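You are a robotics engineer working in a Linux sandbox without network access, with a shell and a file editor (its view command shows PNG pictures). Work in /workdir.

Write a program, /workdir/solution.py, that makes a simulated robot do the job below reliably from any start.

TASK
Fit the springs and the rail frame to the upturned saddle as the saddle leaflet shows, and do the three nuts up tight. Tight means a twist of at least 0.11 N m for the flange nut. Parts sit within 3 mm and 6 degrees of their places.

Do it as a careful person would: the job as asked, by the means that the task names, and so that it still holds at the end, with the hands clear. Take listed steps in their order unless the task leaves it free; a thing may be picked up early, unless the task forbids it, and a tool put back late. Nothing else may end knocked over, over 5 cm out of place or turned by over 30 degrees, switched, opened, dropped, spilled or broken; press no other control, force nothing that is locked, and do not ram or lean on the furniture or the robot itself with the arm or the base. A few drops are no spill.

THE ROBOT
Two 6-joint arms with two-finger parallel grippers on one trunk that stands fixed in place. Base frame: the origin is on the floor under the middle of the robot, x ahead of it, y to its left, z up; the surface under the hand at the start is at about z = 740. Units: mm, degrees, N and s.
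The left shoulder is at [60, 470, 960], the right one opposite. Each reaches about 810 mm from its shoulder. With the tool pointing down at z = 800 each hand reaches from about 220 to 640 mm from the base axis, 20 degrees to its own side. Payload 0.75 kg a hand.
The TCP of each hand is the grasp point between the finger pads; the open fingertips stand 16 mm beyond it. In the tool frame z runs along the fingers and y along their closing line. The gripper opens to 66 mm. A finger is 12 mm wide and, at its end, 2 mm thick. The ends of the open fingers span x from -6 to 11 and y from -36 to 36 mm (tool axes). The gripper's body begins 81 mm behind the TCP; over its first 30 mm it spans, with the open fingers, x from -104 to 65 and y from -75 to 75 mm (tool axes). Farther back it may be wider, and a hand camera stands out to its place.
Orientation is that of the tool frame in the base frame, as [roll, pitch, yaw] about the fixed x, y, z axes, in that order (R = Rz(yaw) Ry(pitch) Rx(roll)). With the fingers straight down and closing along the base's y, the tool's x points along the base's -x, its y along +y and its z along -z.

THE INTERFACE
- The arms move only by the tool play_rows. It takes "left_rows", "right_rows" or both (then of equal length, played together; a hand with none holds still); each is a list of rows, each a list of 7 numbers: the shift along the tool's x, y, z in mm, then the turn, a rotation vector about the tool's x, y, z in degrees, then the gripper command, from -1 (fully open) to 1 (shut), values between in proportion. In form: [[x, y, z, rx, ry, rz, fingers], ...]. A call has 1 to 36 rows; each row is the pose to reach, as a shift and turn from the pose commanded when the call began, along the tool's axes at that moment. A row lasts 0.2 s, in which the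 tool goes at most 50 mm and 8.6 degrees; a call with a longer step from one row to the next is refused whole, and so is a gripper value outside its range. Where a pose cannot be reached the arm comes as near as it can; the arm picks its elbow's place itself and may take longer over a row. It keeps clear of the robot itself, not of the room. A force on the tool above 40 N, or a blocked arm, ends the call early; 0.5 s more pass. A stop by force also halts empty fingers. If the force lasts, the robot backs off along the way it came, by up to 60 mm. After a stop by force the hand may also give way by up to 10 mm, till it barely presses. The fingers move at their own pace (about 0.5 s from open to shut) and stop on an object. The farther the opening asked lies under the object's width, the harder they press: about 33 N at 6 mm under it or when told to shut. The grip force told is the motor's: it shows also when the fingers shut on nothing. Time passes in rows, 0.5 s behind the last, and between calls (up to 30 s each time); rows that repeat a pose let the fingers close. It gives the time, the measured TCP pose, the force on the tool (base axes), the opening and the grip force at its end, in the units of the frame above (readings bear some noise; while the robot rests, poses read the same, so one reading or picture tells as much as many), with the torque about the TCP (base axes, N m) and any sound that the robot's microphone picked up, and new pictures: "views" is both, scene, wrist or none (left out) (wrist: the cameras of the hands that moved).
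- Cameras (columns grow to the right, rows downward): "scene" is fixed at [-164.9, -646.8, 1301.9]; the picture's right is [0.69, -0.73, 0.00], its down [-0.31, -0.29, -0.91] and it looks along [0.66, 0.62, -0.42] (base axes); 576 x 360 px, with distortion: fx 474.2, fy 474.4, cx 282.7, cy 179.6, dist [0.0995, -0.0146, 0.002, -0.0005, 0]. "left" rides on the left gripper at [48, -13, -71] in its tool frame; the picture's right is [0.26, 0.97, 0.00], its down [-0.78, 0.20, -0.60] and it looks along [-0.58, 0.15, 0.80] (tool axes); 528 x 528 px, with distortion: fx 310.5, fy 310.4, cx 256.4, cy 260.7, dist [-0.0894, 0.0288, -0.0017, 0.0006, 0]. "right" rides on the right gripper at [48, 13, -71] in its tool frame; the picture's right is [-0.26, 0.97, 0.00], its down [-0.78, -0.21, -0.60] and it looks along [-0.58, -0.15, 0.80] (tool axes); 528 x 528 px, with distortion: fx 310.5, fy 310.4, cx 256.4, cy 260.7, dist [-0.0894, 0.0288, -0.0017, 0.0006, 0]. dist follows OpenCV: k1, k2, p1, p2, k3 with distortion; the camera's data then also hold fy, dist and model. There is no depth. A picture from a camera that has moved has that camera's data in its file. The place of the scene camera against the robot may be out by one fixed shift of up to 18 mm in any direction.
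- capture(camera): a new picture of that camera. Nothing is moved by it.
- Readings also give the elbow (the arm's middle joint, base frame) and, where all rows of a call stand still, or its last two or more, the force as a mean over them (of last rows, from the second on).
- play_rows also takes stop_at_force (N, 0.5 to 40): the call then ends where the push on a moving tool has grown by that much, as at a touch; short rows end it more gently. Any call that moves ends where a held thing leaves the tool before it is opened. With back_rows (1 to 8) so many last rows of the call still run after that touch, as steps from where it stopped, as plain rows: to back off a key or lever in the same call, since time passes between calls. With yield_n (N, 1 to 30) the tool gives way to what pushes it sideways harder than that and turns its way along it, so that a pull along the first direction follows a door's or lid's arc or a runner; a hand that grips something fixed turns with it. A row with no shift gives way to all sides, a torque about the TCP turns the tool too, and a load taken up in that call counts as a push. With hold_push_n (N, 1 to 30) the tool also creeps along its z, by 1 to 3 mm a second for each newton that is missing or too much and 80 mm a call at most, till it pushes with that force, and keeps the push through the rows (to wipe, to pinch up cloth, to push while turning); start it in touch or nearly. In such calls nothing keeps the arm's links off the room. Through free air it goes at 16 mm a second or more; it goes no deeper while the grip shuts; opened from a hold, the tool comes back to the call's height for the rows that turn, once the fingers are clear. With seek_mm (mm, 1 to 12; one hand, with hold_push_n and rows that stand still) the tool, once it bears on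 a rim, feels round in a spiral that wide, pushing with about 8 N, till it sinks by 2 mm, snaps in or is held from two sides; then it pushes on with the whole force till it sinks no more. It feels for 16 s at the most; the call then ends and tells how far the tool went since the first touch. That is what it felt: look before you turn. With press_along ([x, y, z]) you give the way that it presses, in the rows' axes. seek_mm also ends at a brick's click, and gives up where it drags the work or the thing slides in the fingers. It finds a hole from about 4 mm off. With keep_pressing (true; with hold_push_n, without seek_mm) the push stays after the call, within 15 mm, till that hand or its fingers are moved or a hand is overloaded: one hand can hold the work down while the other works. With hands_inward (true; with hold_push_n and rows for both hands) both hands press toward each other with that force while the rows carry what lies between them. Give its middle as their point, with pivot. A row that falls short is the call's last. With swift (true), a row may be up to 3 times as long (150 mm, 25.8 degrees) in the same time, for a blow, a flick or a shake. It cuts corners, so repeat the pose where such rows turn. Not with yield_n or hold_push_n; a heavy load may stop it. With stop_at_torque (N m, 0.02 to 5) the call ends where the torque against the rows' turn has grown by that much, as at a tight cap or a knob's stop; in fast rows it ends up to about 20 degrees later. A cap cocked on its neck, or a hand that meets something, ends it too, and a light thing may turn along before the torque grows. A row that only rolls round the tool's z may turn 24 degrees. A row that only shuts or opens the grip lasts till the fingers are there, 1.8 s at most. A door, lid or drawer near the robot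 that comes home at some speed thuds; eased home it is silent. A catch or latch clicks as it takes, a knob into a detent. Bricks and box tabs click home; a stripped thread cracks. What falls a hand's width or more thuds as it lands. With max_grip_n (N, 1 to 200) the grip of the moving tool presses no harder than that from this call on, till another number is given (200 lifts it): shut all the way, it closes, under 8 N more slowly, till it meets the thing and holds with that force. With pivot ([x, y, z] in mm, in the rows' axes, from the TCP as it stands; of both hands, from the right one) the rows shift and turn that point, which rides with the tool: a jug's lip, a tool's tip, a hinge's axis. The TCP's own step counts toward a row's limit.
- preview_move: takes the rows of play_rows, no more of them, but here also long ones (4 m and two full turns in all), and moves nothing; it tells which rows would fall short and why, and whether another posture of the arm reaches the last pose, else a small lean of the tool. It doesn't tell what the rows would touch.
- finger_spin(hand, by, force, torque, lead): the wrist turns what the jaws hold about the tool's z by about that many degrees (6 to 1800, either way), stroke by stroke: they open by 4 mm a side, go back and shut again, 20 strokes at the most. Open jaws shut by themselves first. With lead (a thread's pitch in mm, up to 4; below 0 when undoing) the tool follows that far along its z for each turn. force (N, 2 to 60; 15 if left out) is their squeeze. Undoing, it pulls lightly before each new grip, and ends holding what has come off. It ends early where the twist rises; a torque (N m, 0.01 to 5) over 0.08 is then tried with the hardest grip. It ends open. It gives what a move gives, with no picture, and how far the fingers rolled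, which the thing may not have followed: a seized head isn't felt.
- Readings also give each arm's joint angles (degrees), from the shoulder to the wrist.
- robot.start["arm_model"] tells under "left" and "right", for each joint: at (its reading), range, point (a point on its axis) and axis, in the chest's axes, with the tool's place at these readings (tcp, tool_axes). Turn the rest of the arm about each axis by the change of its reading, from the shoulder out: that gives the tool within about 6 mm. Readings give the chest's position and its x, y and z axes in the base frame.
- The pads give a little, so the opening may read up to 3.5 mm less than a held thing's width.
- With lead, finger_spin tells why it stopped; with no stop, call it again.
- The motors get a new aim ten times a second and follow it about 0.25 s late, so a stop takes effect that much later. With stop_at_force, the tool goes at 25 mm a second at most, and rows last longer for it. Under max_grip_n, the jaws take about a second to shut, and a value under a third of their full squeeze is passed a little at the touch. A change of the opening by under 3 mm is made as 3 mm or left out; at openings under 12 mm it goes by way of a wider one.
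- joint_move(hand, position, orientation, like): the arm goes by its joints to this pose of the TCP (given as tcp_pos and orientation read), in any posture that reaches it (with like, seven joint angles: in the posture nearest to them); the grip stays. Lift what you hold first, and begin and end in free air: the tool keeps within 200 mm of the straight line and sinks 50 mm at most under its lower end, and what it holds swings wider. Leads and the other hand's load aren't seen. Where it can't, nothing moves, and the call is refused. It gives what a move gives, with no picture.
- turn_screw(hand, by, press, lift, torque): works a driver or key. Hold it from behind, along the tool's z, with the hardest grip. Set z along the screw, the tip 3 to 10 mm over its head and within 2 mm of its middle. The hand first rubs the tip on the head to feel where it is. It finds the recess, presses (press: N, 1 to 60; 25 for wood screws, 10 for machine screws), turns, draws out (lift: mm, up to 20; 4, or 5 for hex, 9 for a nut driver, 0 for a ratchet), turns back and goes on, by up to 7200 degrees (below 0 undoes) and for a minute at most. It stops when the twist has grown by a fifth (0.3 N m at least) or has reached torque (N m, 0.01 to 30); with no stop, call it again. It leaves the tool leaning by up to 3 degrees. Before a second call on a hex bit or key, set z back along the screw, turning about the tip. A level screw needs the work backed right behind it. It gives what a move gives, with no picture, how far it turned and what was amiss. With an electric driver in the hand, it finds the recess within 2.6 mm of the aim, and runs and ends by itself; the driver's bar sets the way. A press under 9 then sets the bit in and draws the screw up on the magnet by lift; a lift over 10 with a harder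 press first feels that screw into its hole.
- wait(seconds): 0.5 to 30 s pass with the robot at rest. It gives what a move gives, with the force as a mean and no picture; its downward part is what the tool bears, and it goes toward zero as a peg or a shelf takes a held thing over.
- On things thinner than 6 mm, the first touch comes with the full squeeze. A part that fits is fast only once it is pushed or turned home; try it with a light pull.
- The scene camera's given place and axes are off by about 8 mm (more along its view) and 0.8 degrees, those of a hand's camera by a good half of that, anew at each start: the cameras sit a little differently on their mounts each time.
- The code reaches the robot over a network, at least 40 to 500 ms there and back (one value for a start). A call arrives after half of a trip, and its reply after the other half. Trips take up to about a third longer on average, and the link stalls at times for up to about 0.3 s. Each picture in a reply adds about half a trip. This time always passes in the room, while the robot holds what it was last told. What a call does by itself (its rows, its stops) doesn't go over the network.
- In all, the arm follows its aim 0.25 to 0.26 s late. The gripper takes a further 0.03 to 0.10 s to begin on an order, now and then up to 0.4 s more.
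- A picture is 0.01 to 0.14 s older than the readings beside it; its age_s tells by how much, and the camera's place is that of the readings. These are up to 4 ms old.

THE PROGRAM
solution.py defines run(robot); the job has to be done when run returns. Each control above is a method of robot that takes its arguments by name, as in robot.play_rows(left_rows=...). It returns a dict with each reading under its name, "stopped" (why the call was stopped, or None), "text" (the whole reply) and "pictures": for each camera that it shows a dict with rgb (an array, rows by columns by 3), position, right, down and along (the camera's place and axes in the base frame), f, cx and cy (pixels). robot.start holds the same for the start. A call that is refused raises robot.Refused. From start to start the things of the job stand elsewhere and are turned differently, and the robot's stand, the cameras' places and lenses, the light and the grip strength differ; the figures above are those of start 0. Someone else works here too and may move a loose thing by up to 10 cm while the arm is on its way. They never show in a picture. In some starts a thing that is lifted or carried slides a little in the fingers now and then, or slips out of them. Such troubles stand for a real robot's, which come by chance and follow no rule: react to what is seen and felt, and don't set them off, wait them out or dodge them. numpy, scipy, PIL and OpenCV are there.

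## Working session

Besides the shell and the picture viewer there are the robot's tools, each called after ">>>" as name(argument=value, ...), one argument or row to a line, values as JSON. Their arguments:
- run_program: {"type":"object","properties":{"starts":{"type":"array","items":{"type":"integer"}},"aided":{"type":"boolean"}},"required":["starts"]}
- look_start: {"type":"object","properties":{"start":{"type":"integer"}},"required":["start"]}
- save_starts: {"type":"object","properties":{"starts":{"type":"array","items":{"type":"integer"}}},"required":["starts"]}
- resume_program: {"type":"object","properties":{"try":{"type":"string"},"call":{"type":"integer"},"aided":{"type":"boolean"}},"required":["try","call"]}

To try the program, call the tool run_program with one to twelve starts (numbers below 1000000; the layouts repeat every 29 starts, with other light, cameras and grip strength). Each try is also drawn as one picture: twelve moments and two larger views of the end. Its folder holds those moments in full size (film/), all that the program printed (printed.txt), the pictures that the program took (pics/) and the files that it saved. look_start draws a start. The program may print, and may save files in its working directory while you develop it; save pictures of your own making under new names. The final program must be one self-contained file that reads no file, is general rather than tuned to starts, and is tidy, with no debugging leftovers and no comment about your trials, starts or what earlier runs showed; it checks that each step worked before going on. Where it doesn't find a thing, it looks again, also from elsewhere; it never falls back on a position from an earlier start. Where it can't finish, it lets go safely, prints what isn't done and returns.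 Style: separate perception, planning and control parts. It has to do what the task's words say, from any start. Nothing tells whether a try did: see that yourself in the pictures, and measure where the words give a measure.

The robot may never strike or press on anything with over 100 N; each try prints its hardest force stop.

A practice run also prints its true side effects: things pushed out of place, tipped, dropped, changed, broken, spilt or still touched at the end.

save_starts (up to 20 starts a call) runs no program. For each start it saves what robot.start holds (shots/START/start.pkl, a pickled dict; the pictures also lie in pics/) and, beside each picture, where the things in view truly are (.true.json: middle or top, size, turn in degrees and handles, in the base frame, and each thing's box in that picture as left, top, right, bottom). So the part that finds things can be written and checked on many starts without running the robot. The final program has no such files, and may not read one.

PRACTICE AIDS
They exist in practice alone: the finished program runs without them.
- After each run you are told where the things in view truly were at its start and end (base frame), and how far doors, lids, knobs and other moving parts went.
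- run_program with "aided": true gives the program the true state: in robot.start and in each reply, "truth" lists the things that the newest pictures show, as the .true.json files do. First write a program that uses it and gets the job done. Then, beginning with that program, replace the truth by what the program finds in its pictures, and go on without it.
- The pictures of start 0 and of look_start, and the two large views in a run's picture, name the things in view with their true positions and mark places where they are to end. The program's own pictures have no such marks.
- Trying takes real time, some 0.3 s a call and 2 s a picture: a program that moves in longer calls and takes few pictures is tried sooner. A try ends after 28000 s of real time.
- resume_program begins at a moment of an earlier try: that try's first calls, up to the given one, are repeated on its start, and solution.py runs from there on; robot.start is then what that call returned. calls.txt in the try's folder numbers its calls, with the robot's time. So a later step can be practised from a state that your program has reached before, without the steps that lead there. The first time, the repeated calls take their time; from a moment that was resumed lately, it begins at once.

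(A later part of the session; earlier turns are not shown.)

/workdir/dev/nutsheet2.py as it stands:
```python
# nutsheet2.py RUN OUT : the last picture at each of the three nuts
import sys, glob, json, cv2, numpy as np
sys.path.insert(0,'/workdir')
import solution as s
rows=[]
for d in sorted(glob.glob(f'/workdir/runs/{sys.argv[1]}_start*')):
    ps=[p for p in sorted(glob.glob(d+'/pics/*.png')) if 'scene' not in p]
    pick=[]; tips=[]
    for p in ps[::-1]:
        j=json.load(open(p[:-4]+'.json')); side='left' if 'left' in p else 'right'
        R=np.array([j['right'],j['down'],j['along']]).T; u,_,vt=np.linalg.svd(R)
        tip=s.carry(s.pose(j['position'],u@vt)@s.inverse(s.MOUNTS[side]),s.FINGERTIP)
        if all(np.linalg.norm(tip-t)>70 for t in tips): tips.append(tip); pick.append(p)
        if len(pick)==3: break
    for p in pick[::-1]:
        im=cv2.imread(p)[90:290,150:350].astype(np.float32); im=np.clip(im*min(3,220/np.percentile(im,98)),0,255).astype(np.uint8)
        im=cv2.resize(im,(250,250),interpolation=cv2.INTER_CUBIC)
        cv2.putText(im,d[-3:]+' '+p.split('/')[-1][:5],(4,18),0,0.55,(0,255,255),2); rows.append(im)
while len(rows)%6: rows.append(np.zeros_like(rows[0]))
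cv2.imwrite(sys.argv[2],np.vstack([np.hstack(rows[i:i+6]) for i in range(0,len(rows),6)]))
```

>>> run_program(
  starts=[332,333,334,335,336,337,338,339,340,341,342,343],
)

```text
start 332: the program ran to its end; ended at 1243 s after 460 calls; force stops 0; side effects: none; picture: runs/058_start332/film.png
truly, at the start (base frame, mm): spring cup middle [385.0, 100.0, 761.0], turned -90.0 degrees; spring cup middle [385.0, 240.0, 757.0], turned -90.0 degrees; large coil spring middle [302.0, 151.0, 770.0], turned -178.0 degrees; spring cup middle [460.0, 100.0, 761.0], turned -90.0 degrees; spring cup middle [460.0, 240.0, 757.0], turned -90.0 degrees; large coil spring middle [305.0, 278.0, 770.0], turned -43.0 degrees; small nose spring middle [612.0, -69.0, 769.0], turned -145.0 degrees; rail frame middle [405.0, -420.0, 761.0], turned 78.0 degrees; cross brace middle [550.0, 195.0, 760.0], turned -90.0 degrees; flange nut middle [555.0, -267.0, 762.0], turned -90.0 degrees; flange nut middle [555.0, -329.0, 762.0], turned -90.0 degrees; flange nut middle [555.0, -391.0, 762.0], turned -90.0 degrees; saddle top middle [455.0, -85.0, 805.0], turned -90.0 degrees; saddle board middle [480.0, -90.0, 764.0], turned -90.0 degrees; saddle leaflet middle [750.0, -365.0, 873.0], turned -90.0 degrees
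truly, at the end (base frame, mm): spring cup middle [514.0, -10.0, 776.0], turned -121.0 degrees; spring cup middle [394.0, -8.0, 833.0], turned -167.0 degrees; large coil spring middle [513.0, -10.0, 805.0], turned 152.0 degrees; spring cup middle [394.0, -8.0, 776.0], turned -75.0 degrees; spring cup middle [514.0, -10.0, 833.0], turned -165.0 degrees; large coil spring middle [394.0, -8.0, 805.0], turned -134.0 degrees; small nose spring middle [452.0, -179.0, 792.0], turned -104.0 degrees; rail frame middle [453.0, -95.0, 837.0], turned -91.0 degrees; cross brace middle [453.0, -9.0, 843.0], turned -1.0 degrees; flange nut middle [394.0, -8.0, 851.0], turned -146.0 degrees; flange nut middle [452.0, -179.0, 821.0], turned 115.0 degrees; saddle board middle [480.0, -90.0, 764.0], turned -90.0 degrees; saddle top middle [453.0, -85.0, 805.0], turned -91.0 degrees; cage nut middle [590.0, -615.0, 761.0], turned -90.0 degrees
The flange nut on the far stud is tight: the twist reads 0.28 N m.
The flange nut on the near stud is tight: the twist reads 0.27 N m.
The flange nut on the nose stud is tight: the twist reads 0.30 N m.
The saddle is assembled and its three nuts are tight.

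start 333: the program ran to its end; ended at 1242 s after 372 calls; force stops 0; side effects: none; picture: runs/058_start333/film.png
truly, at the start (base frame, mm): spring cup middle [335.0, 50.0, 761.0], turned -90.0 degrees; spring cup middle [335.0, 190.0, 757.0], turned -90.0 degrees; large coil spring middle [394.0, 253.0, 770.0], turned -91.0 degrees; spring cup middle [410.0, 50.0, 761.0], turned -90.0 degrees; spring cup middle [410.0, 190.0, 757.0], turned -90.0 degrees; large coil spring middle [464.0, 251.0, 770.0], turned 81.0 degrees; small nose spring middle [274.0, 258.0, 760.0], turned -121.0 degrees; rail frame middle [365.0, -443.0, 764.0], turned -6.0 degrees; cross brace middle [500.0, 145.0, 760.0], turned -90.0 degrees; flange nut middle [505.0, -317.0, 762.0], turned -90.0 degrees; flange nut middle [505.0, -379.0, 762.0], turned -90.0 degrees; flange nut middle [505.0, -441.0, 762.0], turned -90.0 degrees; saddle top middle [405.0, -135.0, 805.0], turned -90.0 degrees; saddle board middle [430.0, -140.0, 764.0], turned -90.0 degrees
truly, at the end (base frame, mm): spring cup middle [462.0, -59.0, 776.0], turned -119.0 degrees; spring cup middle [343.0, -59.0, 833.0], turned -30.0 degrees; large coil spring middle [342.0, -59.0, 805.0], turned -60.0 degrees; spring cup middle [343.0, -59.0, 776.0], turned -75.0 degrees; spring cup middle [462.0, -59.0, 833.0], turned -44.0 degrees; large coil spring middle [462.0, -59.0, 805.0], turned 138.0 degrees; small nose spring middle [403.0, -229.0, 792.0], turned -143.0 degrees; rail frame middle [403.0, -144.0, 837.0], turned -90.0 degrees; cross brace middle [402.0, -58.0, 843.0], turned 0.0 degrees; flange nut middle [403.0, -229.0, 821.0], turned -90.0 degrees; flange nut middle [463.0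, -59.0, 851.0], turned -176.0 degrees; flange nut middle [343.0, -59.0, 851.0], turned -137.0 degrees; saddle board middle [430.0, -140.0, 764.0], turned -90.0 degrees; saddle top middle [403.0, -134.0, 805.0], turned -90.0 degrees; saddle leaflet middle [700.0, -415.0, 873.0], turned -90.0 degrees; cage nut middle [540.0, -665.0, 761.0], turned -90.0 degrees
The flange nut on the far stud is tight: the twist reads 0.26 N m.
The flange nut on the near stud is tight: the twist reads 0.27 N m.
The flange nut on the nose stud is tight: the twist reads 0.28 N m.
The saddle is assembled and its three nuts are tight.

start 334: the program ran to its end; ended at 1148 s after 392 calls; force stops 0; side effects: none; picture: runs/058_start334/film.png
truly, at the start (base frame, mm): spring cup middle [385.0, 200.0, 761.0], turned -90.0 degrees; spring cup middle [385.0, 340.0, 757.0], turned -90.0 degrees; large coil spring middle [305.0, 354.0, 770.0], turned -154.0 degrees; spring cup middle [460.0, 200.0, 761.0], turned -90.0 degrees; spring cup middle [460.0, 340.0, 757.0], turned -90.0 degrees; large coil spring middle [396.0, 407.0, 770.0], turned 119.0 degrees; small nose spring middle [593.0, 99.0, 769.0], turned -2.0 degrees; rail frame middle [440.0, -241.0, 782.0], turned -90.0 degrees; cross brace middle [550.0, 295.0, 760.0], turned -90.0 degrees; flange nut middle [555.0, -167.0, 762.0], turned -90.0 degrees; flange nut middle [555.0, -229.0, 762.0], turned -90.0 degrees; flange nut middle [555.0, -291.0, 762.0], turned -90.0 degrees; saddle top middle [455.0, 15.0, 805.0], turned -90.0 degrees; saddle board middle [480.0, 10.0, 764.0], turned -90.0 degrees
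truly, at the end (base frame, mm): spring cup middle [396.0, 93.0, 776.0], turned -77.0 degrees; spring cup middle [396.0, 93.0, 833.0], turned -99.0 degrees; large coil spring middle [397.0, 94.0, 805.0], turned -171.0 degrees; spring cup middle [516.0, 90.0, 776.0], turned -1.0 degrees; spring cup middle [516.0, 89.0, 833.0], turned -166.0 degrees; large coil spring middle [516.0, 89.0, 805.0], turned 13.0 degrees; small nose spring middle [451.0, -78.0, 792.0], turned 22.0 degrees; rail frame middle [453.0, 6.0, 837.0], turned -92.0 degrees; cross brace middle [456.0, 92.0, 843.0], turned -2.0 degrees; flange nut middle [397.0, 94.0, 851.0], turned -126.0 degrees; cage nut middle [590.0, -515.0, 761.0], turned -90.0 degrees; saddle top middle [454.0, 16.0, 805.0], turned -92.0 degrees; dust shield middle [655.0, -515.0, 759.0], turned -90.0 degrees
The flange nut on the far stud is tight: the twist reads 0.27 N m.
The flange nut on the near stud is tight: the twist reads 0.26 N m.
The flange nut on the nose stud is tight: the twist reads 0.29 N m.
The saddle is assembled and its three nuts are tight.

start 335: the program ran to its end; ended at 1153 s after 346 calls; force stops 0; side effects: none; picture: runs/058_start335/film.png
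truly, at the start (base frame, mm): spring cup middle [335.0, 50.0, 761.0], turned -90.0 degrees; spring cup middle [335.0, 190.0, 757.0], turned -90.0 degrees; large coil spring middle [279.0, 254.0, 774.0], turned -86.0 degrees; spring cup middle [410.0, 50.0, 761.0], turned -90.0 degrees; spring cup middle [410.0, 190.0, 757.0], turned -90.0 degrees; large coil spring middle [253.0, -92.0, 770.0], turned -54.0 degrees; small nose spring middle [259.0, 123.0, 760.0], turned -41.0 degrees; rail frame middle [357.0, -483.0, 763.0], turned -12.0 degrees; cross brace middle [500.0, 145.0, 760.0], turned -90.0 degrees; flange nut middle [505.0, -317.0, 762.0], turned -90.0 degrees; flange nut middle [505.0, -379.0, 762.0], turned -90.0 degrees; flange nut middle [505.0, -441.0, 762.0], turned -90.0 degrees; saddle top middle [405.0, -135.0, 805.0], turned -90.0 degrees; saddle board middle [430.0, -140.0, 764.0], turned -90.0 degrees; saddle leaflet middle [700.0, -415.0, 873.0], turned -90.0 degrees; orange t-shirt middle [737.0, -85.0, 766.0], its own corners (two of the hem, then the upper outer ends) [[714.0, -30.0, 746.0], [761.0, -55.0, 742.0], [703.0, -94.0, 741.0], [883.0, -83.0, 747.0]], the middle of its top edge [775.0, -124.0, 742.0], 20% lying open
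truly, at the end (base frame, mm): spring cup middle [462.0, -59.0, 776.0], turned -119.0 degrees; spring cup middle [342.0, -60.0, 833.0], turned -45.0 degrees; large coil spring middle [342.0, -60.0, 805.0], turned -24.0 degrees; spring cup middle [342.0, -60.0, 776.0], turned 0.0 degrees; spring cup middle [462.0, -60.0, 833.0], turned -165.0 degrees; large coil spring middle [462.0, -60.0, 805.0], turned -67.0 degrees; small nose spring middle [403.0, -229.0, 792.0], turned -29.0 degrees; rail frame middle [402.0, -145.0, 837.0], turned -90.0 degrees; cross brace middle [402.0, -59.0, 843.0], turned 0.0 degrees; flange nut middle [403.0, -229.0, 821.0], turned -123.0 degrees; flange nut middle [463.0, -59.0, 851.0], turned 60.0 degrees; saddle board middle [429.0, -141.0, 764.0], turned -90.0 degrees; saddle top middle [403.0, -135.0, 805.0], turned -90.0 degrees; saddle leaflet middle [700.0, -415.0, 873.0], turned -90.0 degrees; cage nut middle [540.0, -665.0, 761.0], turned -90.0 degrees
The flange nut on the far stud is tight: the twist reads 0.27 N m.
The flange nut on the near stud is tight: the twist reads 0.28 N m.
The flange nut on the nose stud is tight: the twist reads 0.35 N m.
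The saddle is assembled and its three nuts are tight.

start 336: the program ran to its end; ended at 1150 s after 366 calls; force stops 0; side effects: none; picture: runs/058_start336/film.png
truly, at the start (base frame, mm): spring cup middle [385.0, 200.0, 761.0], turned -90.0 degrees; spring cup middle [385.0, 340.0, 757.0], turned -90.0 degrees; large coil spring middle [308.0, 56.0, 774.0], turned 111.0 degrees; spring cup middle [460.0, 200.0, 761.0], turned -90.0 degrees; spring cup middle [460.0, 340.0, 757.0], turned -90.0 degrees; large coil spring middle [495.0, 269.0, 779.0], turned 116.0 degrees; small nose spring middle [620.0, 119.0, 769.0], turned 7.0 degrees; rail frame middle [418.0, -267.0, 769.0], turned -70.0 degrees; cross brace middle [550.0, 295.0, 760.0], turned -90.0 degrees; flange nut middle [555.0, -167.0, 762.0], turned -90.0 degrees; flange nut middle [555.0, -229.0, 762.0], turned -90.0 degrees; flange nut middle [555.0, -291.0, 762.0], turned -90.0 degrees; saddle top middle [455.0, 15.0, 805.0], turned -90.0 degrees; saddle board middle [480.0, 10.0, 764.0], turned -90.0 degrees
truly, at the end (base frame, mm): spring cup middle [393.0, 91.0, 776.0], turned -91.0 degrees; spring cup middle [513.0, 89.0, 833.0], turned 164.0 degrees; large coil spring middle [392.0, 91.0, 805.0], turned 111.0 degrees; spring cup middle [513.0, 90.0, 776.0], turned -76.0 degrees; spring cup middle [393.0, 91.0, 833.0], turned -121.0 degrees; large coil spring middle [513.0, 89.0, 805.0], turned 101.0 degrees; small nose spring middle [452.0, -79.0, 792.0], turned 18.0 degrees; rail frame middle [452.0, 5.0, 837.0], turned -91.0 degrees; cross brace middle [453.0, 91.0, 843.0], turned -1.0 degrees; flange nut middle [393.0, 91.0, 851.0], turned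 128.0 degrees; flange nut middle [452.0, -80.0, 821.0], turned -133.0 degrees; flange nut middle [513.0, 90.0, 851.0], turned 165.0 degrees; saddle top middle [453.0, 15.0, 805.0], turned -90.0 degrees; dust shield middle [655.0, -515.0, 759.0], turned -90.0 degrees
The flange nut on the far stud is tight: the twist reads 0.27 N m.
The flange nut on the near stud is tight: the twist reads 0.28 N m.
The flange nut on the nose stud is tight: the twist reads 0.30 N m.
The saddle is assembled and its three nuts are tight.

start 337: the program ran to its end; ended at 1101 s after 343 calls; force stops 0; side effects: none; picture: runs/058_start337/film.png
truly, at the start (base frame, mm): spring cup middle [335.0, 50.0, 761.0], turned -90.0 degrees; spring cup middle [335.0, 190.0, 757.0], turned -90.0 degrees; large coil spring middle [545.0, -72.0, 779.0], turned -36.0 degrees; spring cup middle [410.0, 50.0, 761.0], turned -90.0 degrees; spring cup middle [410.0, 190.0, 757.0], turned -90.0 degrees; large coil spring middle [255.0, 64.0, 774.0], turned -41.0 degrees; small nose spring middle [290.0, 253.0, 760.0], turned -49.0 degrees; rail frame middle [362.0, -431.0, 763.0], turned -30.0 degrees; cross brace middle [500.0, 145.0, 760.0], turned -90.0 degrees; flange nut middle [505.0, -317.0, 762.0], turned -90.0 degrees; flange nut middle [505.0, -379.0, 762.0], turned -90.0 degrees; flange nut middle [505.0, -441.0, 762.0], turned -90.0 degrees; saddle top middle [405.0, -135.0, 805.0], turned -90.0 degrees; saddle board middle [430.0, -140.0, 764.0], turned -90.0 degrees
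truly, at the end (base frame, mm): spring cup middle [463.0, -59.0, 776.0], turned -132.0 degrees; spring cup middle [343.0, -59.0, 833.0], turned -165.0 degrees; large coil spring middle [342.0, -60.0, 805.0], turned -20.0 degrees; spring cup middle [343.0, -59.0, 776.0], turned -75.0 degrees; spring cup middle [463.0, -60.0, 833.0], turned -165.0 degrees; large coil spring middle [463.0, -59.0, 805.0], turned -133.0 degrees; small nose spring middle [403.0, -229.0, 792.0], turned -77.0 degrees; rail frame middle [403.0, -145.0, 837.0], turned -90.0 degrees; cross brace middle [402.0, -59.0, 843.0], turned 0.0 degrees; flange nut middle [403.0, -229.0, 821.0], turned -95.0 degrees; flange nut middle [463.0, -59.0, 851.0], turned -155.0 degrees; flange nut middle [343.0, -59.0, 851.0], turned -144.0 degrees; saddle board middle [430.0, -141.0, 764.0], turned -90.0 degrees; saddle top middle [403.0, -135.0, 805.0], turned -90.0 degrees; saddle leaflet middle [700.0, -415.0, 873.0], turned -90.0 degrees
The flange nut on the far stud is tight: the twist reads 0.27 N m.
The flange nut on the near stud is tight: the twist reads 0.29 N m.
The flange nut on the nose stud is tight: the twist reads 0.32 N m.
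The saddle is assembled and its three nuts are tight.

start 338: the program ran to its end; ended at 1160 s after 342 calls; force stops 0; side effects: none; picture: runs/058_start338/film.png
truly, at the start (base frame, mm): spring cup middle [335.0, 150.0, 761.0], turned -90.0 degrees; spring cup middle [335.0, 290.0, 757.0], turned -90.0 degrees; large coil spring middle [410.0, 218.0, 779.0], turned -21.0 degrees; spring cup middle [410.0, 150.0, 761.0], turned -90.0 degrees; spring cup middle [410.0, 290.0, 757.0], turned -90.0 degrees; large coil spring middle [259.0, 185.0, 770.0], turned -44.0 degrees; small nose spring middle [463.0, 133.0, 769.0], turned -20.0 degrees; rail frame middle [377.0, -313.0, 764.0], turned 104.0 degrees; cross brace middle [500.0, 245.0, 760.0], turned -90.0 degrees; flange nut middle [505.0, -217.0, 762.0], turned -90.0 degrees; flange nut middle [505.0, -279.0, 762.0], turned -90.0 degrees; flange nut middle [505.0, -341.0, 762.0], turned -90.0 degrees; saddle top middle [405.0, -35.0, 805.0], turned -90.0 degrees; saddle board middle [430.0, -40.0, 764.0], turned -90.0 degrees
truly, at the end (base frame, mm): spring cup middle [344.0, 42.0, 833.0], turned -106.0 degrees; large coil spring middle [344.0, 43.0, 805.0], turned -38.0 degrees; spring cup middle [344.0, 43.0, 776.0], turned -63.0 degrees; spring cup middle [464.0, 39.0, 833.0], turned -151.0 degrees; large coil spring middle [464.0, 40.0, 805.0], turned 15.0 degrees; small nose spring middle [400.0, -128.0, 792.0], turned 10.0 degrees; rail frame middle [402.0, -44.0, 837.0], turned -91.0 degrees; cross brace middle [404.0, 42.0, 843.0], turned -1.0 degrees; flange nut middle [400.0, -129.0, 821.0], turned -79.0 degrees; flange nut middle [344.0, 42.0, 851.0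], turned -141.0 degrees; cage nut middle [540.0, -565.0, 761.0], turned -90.0 degrees; dust shield middle [605.0, -565.0, 759.0], turned -90.0 degrees; saddle leaflet middle [700.0, -315.0, 873.0], turned -90.0 degrees; saddle board middle [428.0, -39.0, 764.0], turned -90.0 degrees
The flange nut on the far stud is tight: the twist reads 0.28 N m.
The flange nut on the near stud is tight: the twist reads 0.27 N m.
The flange nut on the nose stud is tight: the twist reads 0.28 N m.
The saddle is assembled and its three nuts are tight.

start 339: the program ran to its end; ended at 1196 s after 406 calls; force stops 0; side effects: none; picture: runs/058_start339/film.png
truly, at the start (base frame, mm): spring cup middle [385.0, 100.0, 761.0], turned -90.0 degrees; spring cup middle [385.0, 240.0, 757.0], turned -90.0 degrees; large coil spring middle [303.0, 34.0, 770.0], turned 147.0 degrees; spring cup middle [460.0, 100.0, 761.0], turned -90.0 degrees; spring cup middle [460.0, 240.0, 757.0], turned -90.0 degrees; large coil spring middle [305.0, 178.0, 770.0], turned -63.0 degrees; small nose spring middle [524.0, 306.0, 760.0], turned 121.0 degrees; rail frame middle [424.0, -431.0, 763.0], turned -180.0 degrees; cross brace middle [550.0, 195.0, 760.0], turned -90.0 degrees; flange nut middle [555.0, -267.0, 762.0], turned -90.0 degrees; flange nut middle [555.0, -329.0, 762.0], turned -90.0 degrees; flange nut middle [555.0, -391.0, 762.0], turned -90.0 degrees; saddle top middle [455.0, -85.0, 805.0], turned -90.0 degrees; saddle board middle [480.0, -90.0, 764.0], turned -90.0 degrees
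truly, at the end (base frame, mm): spring cup middle [514.0, -9.0, 776.0], turned -133.0 degrees; spring cup middle [394.0, -9.0, 833.0], turned -151.0 degrees; large coil spring middle [513.0, -10.0, 805.0], turned 161.0 degrees; spring cup middle [394.0, -9.0, 776.0], turned -74.0 degrees; spring cup middle [514.0, -10.0, 833.0], turned -164.0 degrees; large coil spring middle [394.0, -8.0, 805.0], turned -108.0 degrees; small nose spring middle [453.0, -179.0, 792.0], turned 35.0 degrees; rail frame middle [453.0, -95.0, 837.0], turned -90.0 degrees; cross brace middle [454.0, -8.0, 843.0], turned 0.0 degrees; flange nut middle [454.0, -179.0, 821.0], turned -97.0 degrees; flange nut middle [514.0, -9.0, 851.0], turned -120.0 degrees; flange nut middle [394.0, -9.0, 851.0], turned -163.0 degrees; saddle board middle [481.0, -90.0, 764.0], turned -90.0 degrees; saddle top middle [454.0, -85.0, 805.0], turned -90.0 degrees; cage nut middle [590.0, -615.0, 761.0], turned -90.0 degrees
The flange nut on the far stud is tight: the twist reads 0.27 N m.
The flange nut on the near stud is tight: the twist reads 0.26 N m.
The flange nut on the nose stud is tight: the twist reads 0.28 N m.
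The saddle is assembled and its three nuts are tight.

start 340: the program ran to its end; ended at 1230 s after 417 calls; force stops 0; side effects: none; picture: runs/058_start340/film.png
truly, at the start (base frame, mm): spring cup middle [385.0, 50.0, 761.0], turned -90.0 degrees; spring cup middle [385.0, 190.0, 757.0], turned -90.0 degrees; large coil spring middle [317.0, 248.0, 770.0], turned 160.0 degrees; spring cup middle [460.0, 50.0, 761.0], turned -90.0 degrees; spring cup middle [460.0, 190.0, 757.0], turned -90.0 degrees; large coil spring middle [302.0, -85.0, 770.0], turned 37.0 degrees; rail frame middle [440.0, -391.0, 782.0], turned -90.0 degrees; cross brace middle [550.0, 145.0, 760.0], turned -90.0 degrees; flange nut middle [555.0, -317.0, 762.0], turned -90.0 degrees; flange nut middle [555.0, -379.0, 762.0], turned -90.0 degrees; flange nut middle [555.0, -441.0, 762.0], turned -90.0 degrees; saddle top middle [455.0, -135.0, 805.0], turned -90.0 degrees; saddle board middle [480.0, -140.0, 764.0], turned -90.0 degrees
truly, at the end (base frame, mm): spring cup middle [512.0, -61.0, 776.0], turned -118.0 degrees; spring cup middle [392.0, -60.0, 833.0], turned -61.0 degrees; spring cup middle [512.0, -61.0, 833.0], turned -31.0 degrees; large coil spring middle [511.0, -62.0, 805.0], turned 69.0 degrees; small nose spring middle [451.0, -231.0, 792.0], turned -88.0 degrees; rail frame middle [452.0, -146.0, 837.0], turned -90.0 degrees; cross brace middle [452.0, -60.0, 843.0], turned 0.0 degrees; flange nut middle [452.0, -231.0, 821.0], turned -111.0 degrees; saddle board middle [479.0, -142.0, 764.0], turned -90.0 degrees; saddle top middle [452.0, -136.0, 805.0], turned -90.0 degrees
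Setback: the upper spring cup on the far stud is not seen in its place.
The flange nut on the far stud is tight: the twist reads 0.29 N m.
The flange nut on the near stud is tight: the twist reads 0.30 N m.
The flange nut on the nose stud is tight: the twist reads 0.29 N m.
The saddle is assembled and its three nuts are tight.

start 341: the program ran to its end; ended at 1504 s after 460 calls; force stops 0; side effects: none; picture: runs/058_start341/film.png
truly, at the start (base frame, mm): spring cup middle [385.0, 100.0, 761.0], turned -90.0 degrees; spring cup middle [385.0, 240.0, 757.0], turned -90.0 degrees; large coil spring middle [353.0, 307.0, 770.0], turned 111.0 degrees; spring cup middle [460.0, 100.0, 761.0], turned -90.0 degrees; spring cup middle [460.0, 240.0, 757.0], turned -90.0 degrees; large coil spring middle [594.0, -102.0, 779.0], turned 176.0 degrees; small nose spring middle [598.0, -153.0, 769.0], turned -107.0 degrees; rail frame middle [384.0, -389.0, 762.0], turned -12.0 degrees; cross brace middle [550.0, 195.0, 760.0], turned -90.0 degrees; flange nut middle [555.0, -267.0, 762.0], turned -90.0 degrees; flange nut middle [555.0, -329.0, 762.0], turned -90.0 degrees; flange nut middle [555.0, -391.0, 762.0], turned -90.0 degrees; saddle top middle [455.0, -85.0, 805.0], turned -90.0 degrees; saddle board middle [480.0, -90.0, 764.0], turned -90.0 degrees; saddle leaflet middle [750.0, -365.0, 873.0], turned -90.0 degrees; cage nut middle [590.0, -615.0, 761.0], turned -90.0 degrees
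truly, at the end (base frame, mm): spring cup middle [512.0, -8.0, 776.0], turned -120.0 degrees; spring cup middle [393.0, -9.0, 833.0], turned -134.0 degrees; large coil spring middle [392.0, -8.0, 805.0], turned 144.0 degrees; spring cup middle [393.0, -9.0, 776.0], turned -92.0 degrees; spring cup middle [513.0, -9.0, 833.0], turned -165.0 degrees; large coil spring middle [512.0, -9.0, 805.0], turned 160.0 degrees; small nose spring middle [453.0, -179.0, 792.0], turned -128.0 degrees; rail frame middle [453.0, -94.0, 837.0], turned -90.0 degrees; cross brace middle [452.0, -8.0, 843.0], turned 0.0 degrees; flange nut middle [454.0, -179.0, 821.0], turned -35.0 degrees; saddle board middle [480.0, -90.0, 764.0], turned -90.0 degrees; saddle top middle [453.0, -84.0, 805.0], turned -90.0 degrees
Setback: the left arm was stopped on its way (stopped in row 8 (left hand): the held thing left the tool; the commanded pose is now the measured one).
The flange nut on the far stud is tight: the twist reads 0.23 N m.
The flange nut on the near stud is tight: the twist reads 0.30 N m.
The flange nut on the nose stud is tight: the twist reads 0.30 N m.
The saddle is assembled and its three nuts are tight.

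start 342: the program ran to its end; ended at 1191 s after 417 calls; force stops 0; side effects: none; picture: runs/058_start342/film.png
truly, at the start (base frame, mm): spring cup middle [335.0, 100.0, 761.0], turned -90.0 degrees; spring cup middle [335.0, 240.0, 757.0], turned -90.0 degrees; large coil spring middle [555.0, -36.0, 779.0], turned -133.0 degrees; spring cup middle [410.0, 100.0, 761.0], turned -90.0 degrees; spring cup middle [410.0, 240.0, 757.0], turned -90.0 degrees; large coil spring middle [337.0, 180.0, 779.0], turned -83.0 degrees; small nose spring middle [558.0, 163.0, 769.0], turned 35.0 degrees; rail frame middle [390.0, -341.0, 782.0], turned -90.0 degrees; cross brace middle [500.0, 195.0, 760.0], turned -90.0 degrees; flange nut middle [505.0, -267.0, 762.0], turned -90.0 degrees; flange nut middle [505.0, -329.0, 762.0], turned -90.0 degrees; flange nut middle [505.0, -391.0, 762.0], turned -90.0 degrees; saddle top middle [405.0, -85.0, 805.0], turned -90.0 degrees; saddle board middle [430.0, -90.0, 764.0], turned -90.0 degrees
truly, at the end (base frame, mm): spring cup middle [462.0, -9.0, 776.0], turned -136.0 degrees; spring cup middle [342.0, -9.0, 833.0], turned -119.0 degrees; large coil spring middle [462.0, -9.0, 805.0], turned -148.0 degrees; spring cup middle [342.0, -9.0, 776.0], turned -76.0 degrees; spring cup middle [462.0, -9.0, 833.0], turned -165.0 degrees; large coil spring middle [343.0, -8.0, 805.0], turned -99.0 degrees; small nose spring middle [402.0, -179.0, 792.0], turned -54.0 degrees; rail frame middle [402.0, -94.0, 837.0], turned -90.0 degrees; cross brace middle [402.0, -8.0, 843.0], turned 0.0 degrees; flange nut middle [403.0, -179.0, 821.0], turned -84.0 degrees; flange nut middle [342.0,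 -9.0, 851.0], turned 164.0 degrees; saddle board middle [430.0, -90.0, 764.0], turned -90.0 degrees; saddle top middle [403.0, -84.0, 805.0], turned -90.0 degrees; saddle leaflet middle [700.0, -365.0, 873.0], turned -90.0 degrees
The flange nut on the far stud is tight: the twist reads 0.29 N m.
The flange nut on the near stud is tight: the twist reads 0.27 N m.
The flange nut on the nose stud is tight: the twist reads 0.36 N m.
The saddle is assembled and its three nuts are tight.

start 343: the program ran to its end; ended at 1211 s after 396 calls; force stops 0; side effects: none; picture: runs/058_start343/film.png
truly, at the start (base frame, mm): spring cup middle [385.0, 200.0, 761.0], turned -90.0 degrees; spring cup middle [385.0, 340.0, 757.0], turned -90.0 degrees; large coil spring middle [300.0, 30.0, 770.0], turned -67.0 degrees; spring cup middle [460.0, 200.0, 761.0], turned -90.0 degrees; spring cup middle [460.0, 340.0, 757.0], turned -90.0 degrees; large coil spring middle [366.0, 405.0, 770.0], turned 26.0 degrees; small nose spring middle [607.0, 200.0, 769.0], turned 5.0 degrees; rail frame middle [424.0, -270.0, 764.0], turned 6.0 degrees; cross brace middle [550.0, 295.0, 760.0], turned -90.0 degrees; flange nut middle [555.0, -167.0, 762.0], turned -90.0 degrees; flange nut middle [555.0, -229.0, 762.0], turned -90.0 degrees; flange nut middle [555.0, -291.0, 762.0], turned -90.0 degrees; saddle top middle [455.0, 15.0, 805.0], turned -90.0 degrees; saddle board middle [480.0, 10.0, 764.0], turned -90.0 degrees
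truly, at the end (base frame, mm): spring cup middle [393.0, 92.0, 776.0], turned -75.0 degrees; spring cup middle [512.0, 92.0, 833.0], turned -44.0 degrees; large coil spring middle [511.0, 92.0, 805.0], turned -50.0 degrees; spring cup middle [512.0, 92.0, 776.0], turned -13.0 degrees; spring cup middle [392.0, 92.0, 833.0], turned -119.0 degrees; large coil spring middle [392.0, 93.0, 805.0], turned -8.0 degrees; small nose spring middle [453.0, -77.0, 792.0], turned 6.0 degrees; rail frame middle [452.0, 7.0, 837.0], turned -90.0 degrees; cross brace middle [452.0, 93.0, 843.0], turned 0.0 degrees; flange nut middle [513.0, 92.0, 851.0], turned 163.0 degrees; flange nut middle [453.0, -78.0, 821.0], turned -135.0 degrees; flange nut middle [393.0, 92.0, 851.0], turned -107.0 degrees; saddle top middle [453.0, 17.0, 805.0], turned -90.0 degrees
The flange nut on the far stud is tight: the twist reads 0.27 N m.
The flange nut on the near stud is tight: the twist reads 0.27 N m.
The flange nut on the nose stud is tight: the twist reads 0.26 N m.
The saddle is assembled and its three nuts are tight.
```

```bash
cd /workdir && cmp solution.py runs/058_start343/solution.py && cmp solution.py runs/057_start309/solution.py && echo same && python3 dev/nutsheet2.py 058 tmp/a.png; rm -rf __pycache__; grep -h Setback runs/057_*/printed.txt runs/058_*/printed.txt | cut -c1-110 | sort | uniq -c; grep -ho "reads [0-9.]*" runs/057_*/printed.txt runs/058_*/printed.txt | sort | sed -n '1p;$p'; grep -h "is tight:" runs/057_*/printed.txt runs/058_*/printed.txt | wc -l; ls runs/058_start340/film
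```

```text
same
      1 Setback: the flange nut is not where it was.
      1 Setback: the flange nut on the nose stud is not seen in its place.
      1 Setback: the large spring is not where it was.
      1 Setback: the left arm was stopped on its way (stopped in row 7 (left hand): the held thing left the tool; the 
      1 Setback: the left arm was stopped on its way (stopped in row 8 (left hand): the held thing left the tool; the 
      2 Setback: the nose spring is not where it was.
      1 Setback: the upper spring cup on the far stud is not seen in its place.
reads 0.23
reads 0.36
72
00_0s.png
01_58s.png
02_102s.png
03_149s.png
04_212s.png
05_297s.png
06_379s.png
07_530s.png
08_732s.png
09_907s.png
10_1065s.png
11_1230s.png
```

View /workdir/tmp/a.png

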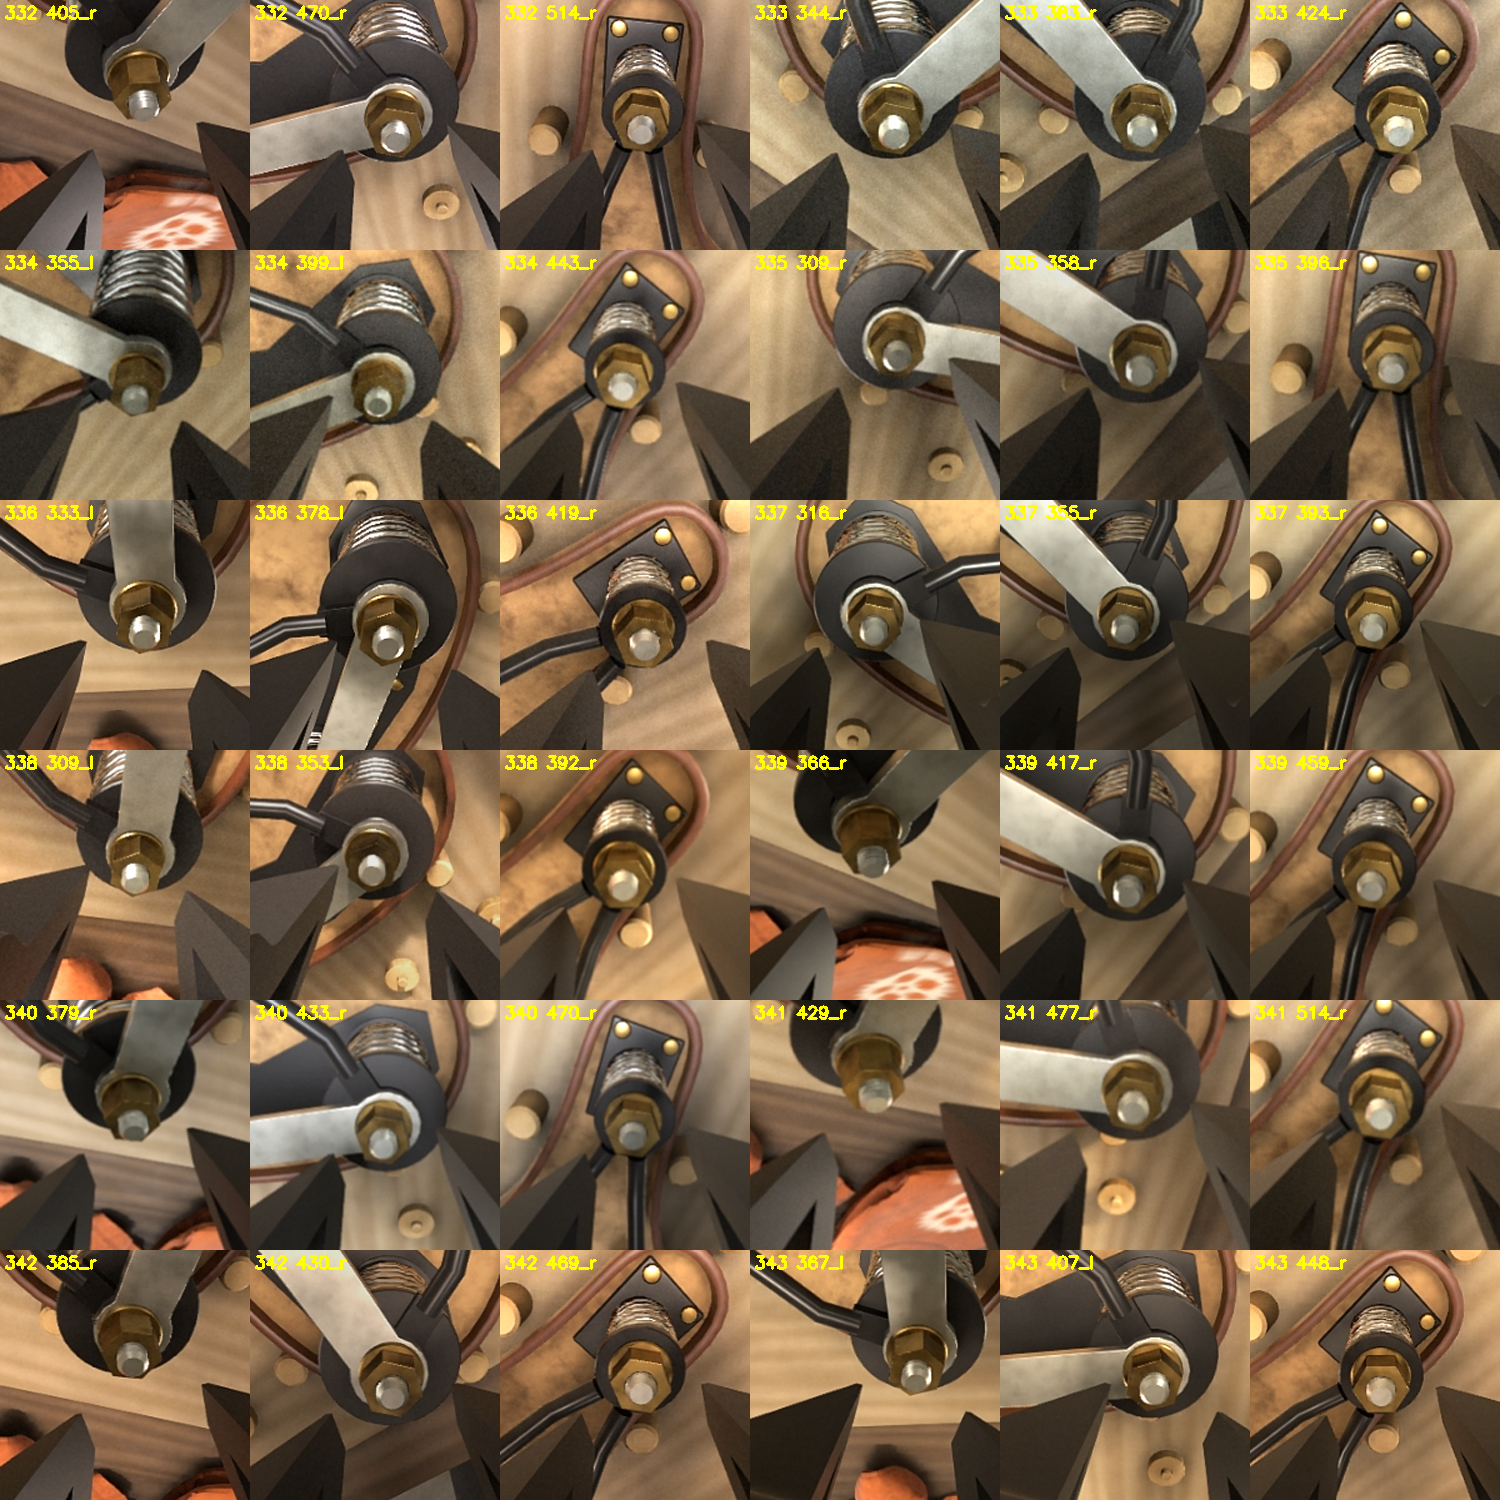

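View /workdir/runs/058_start340/film.png

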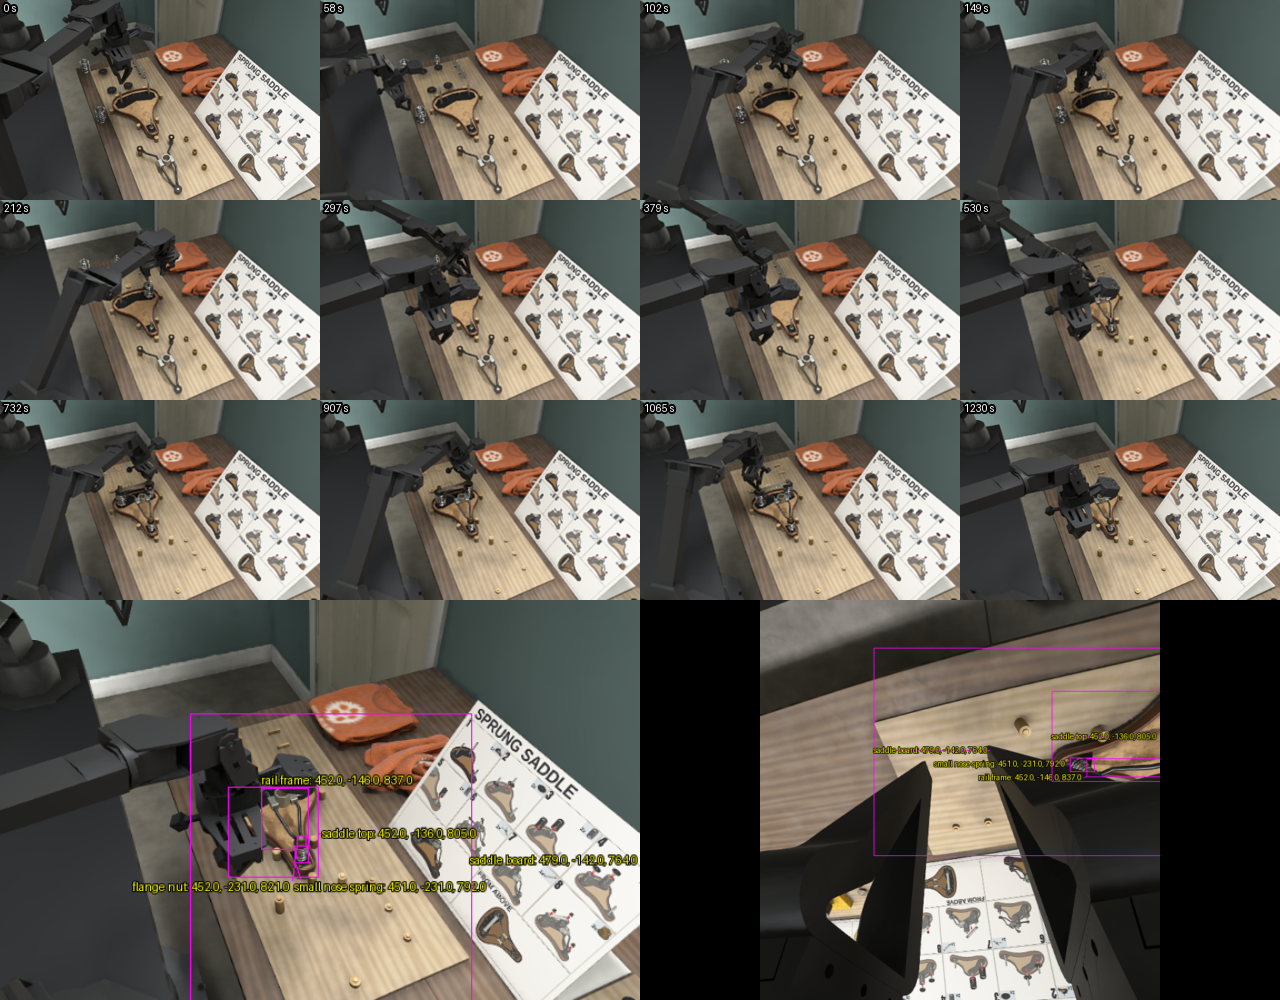

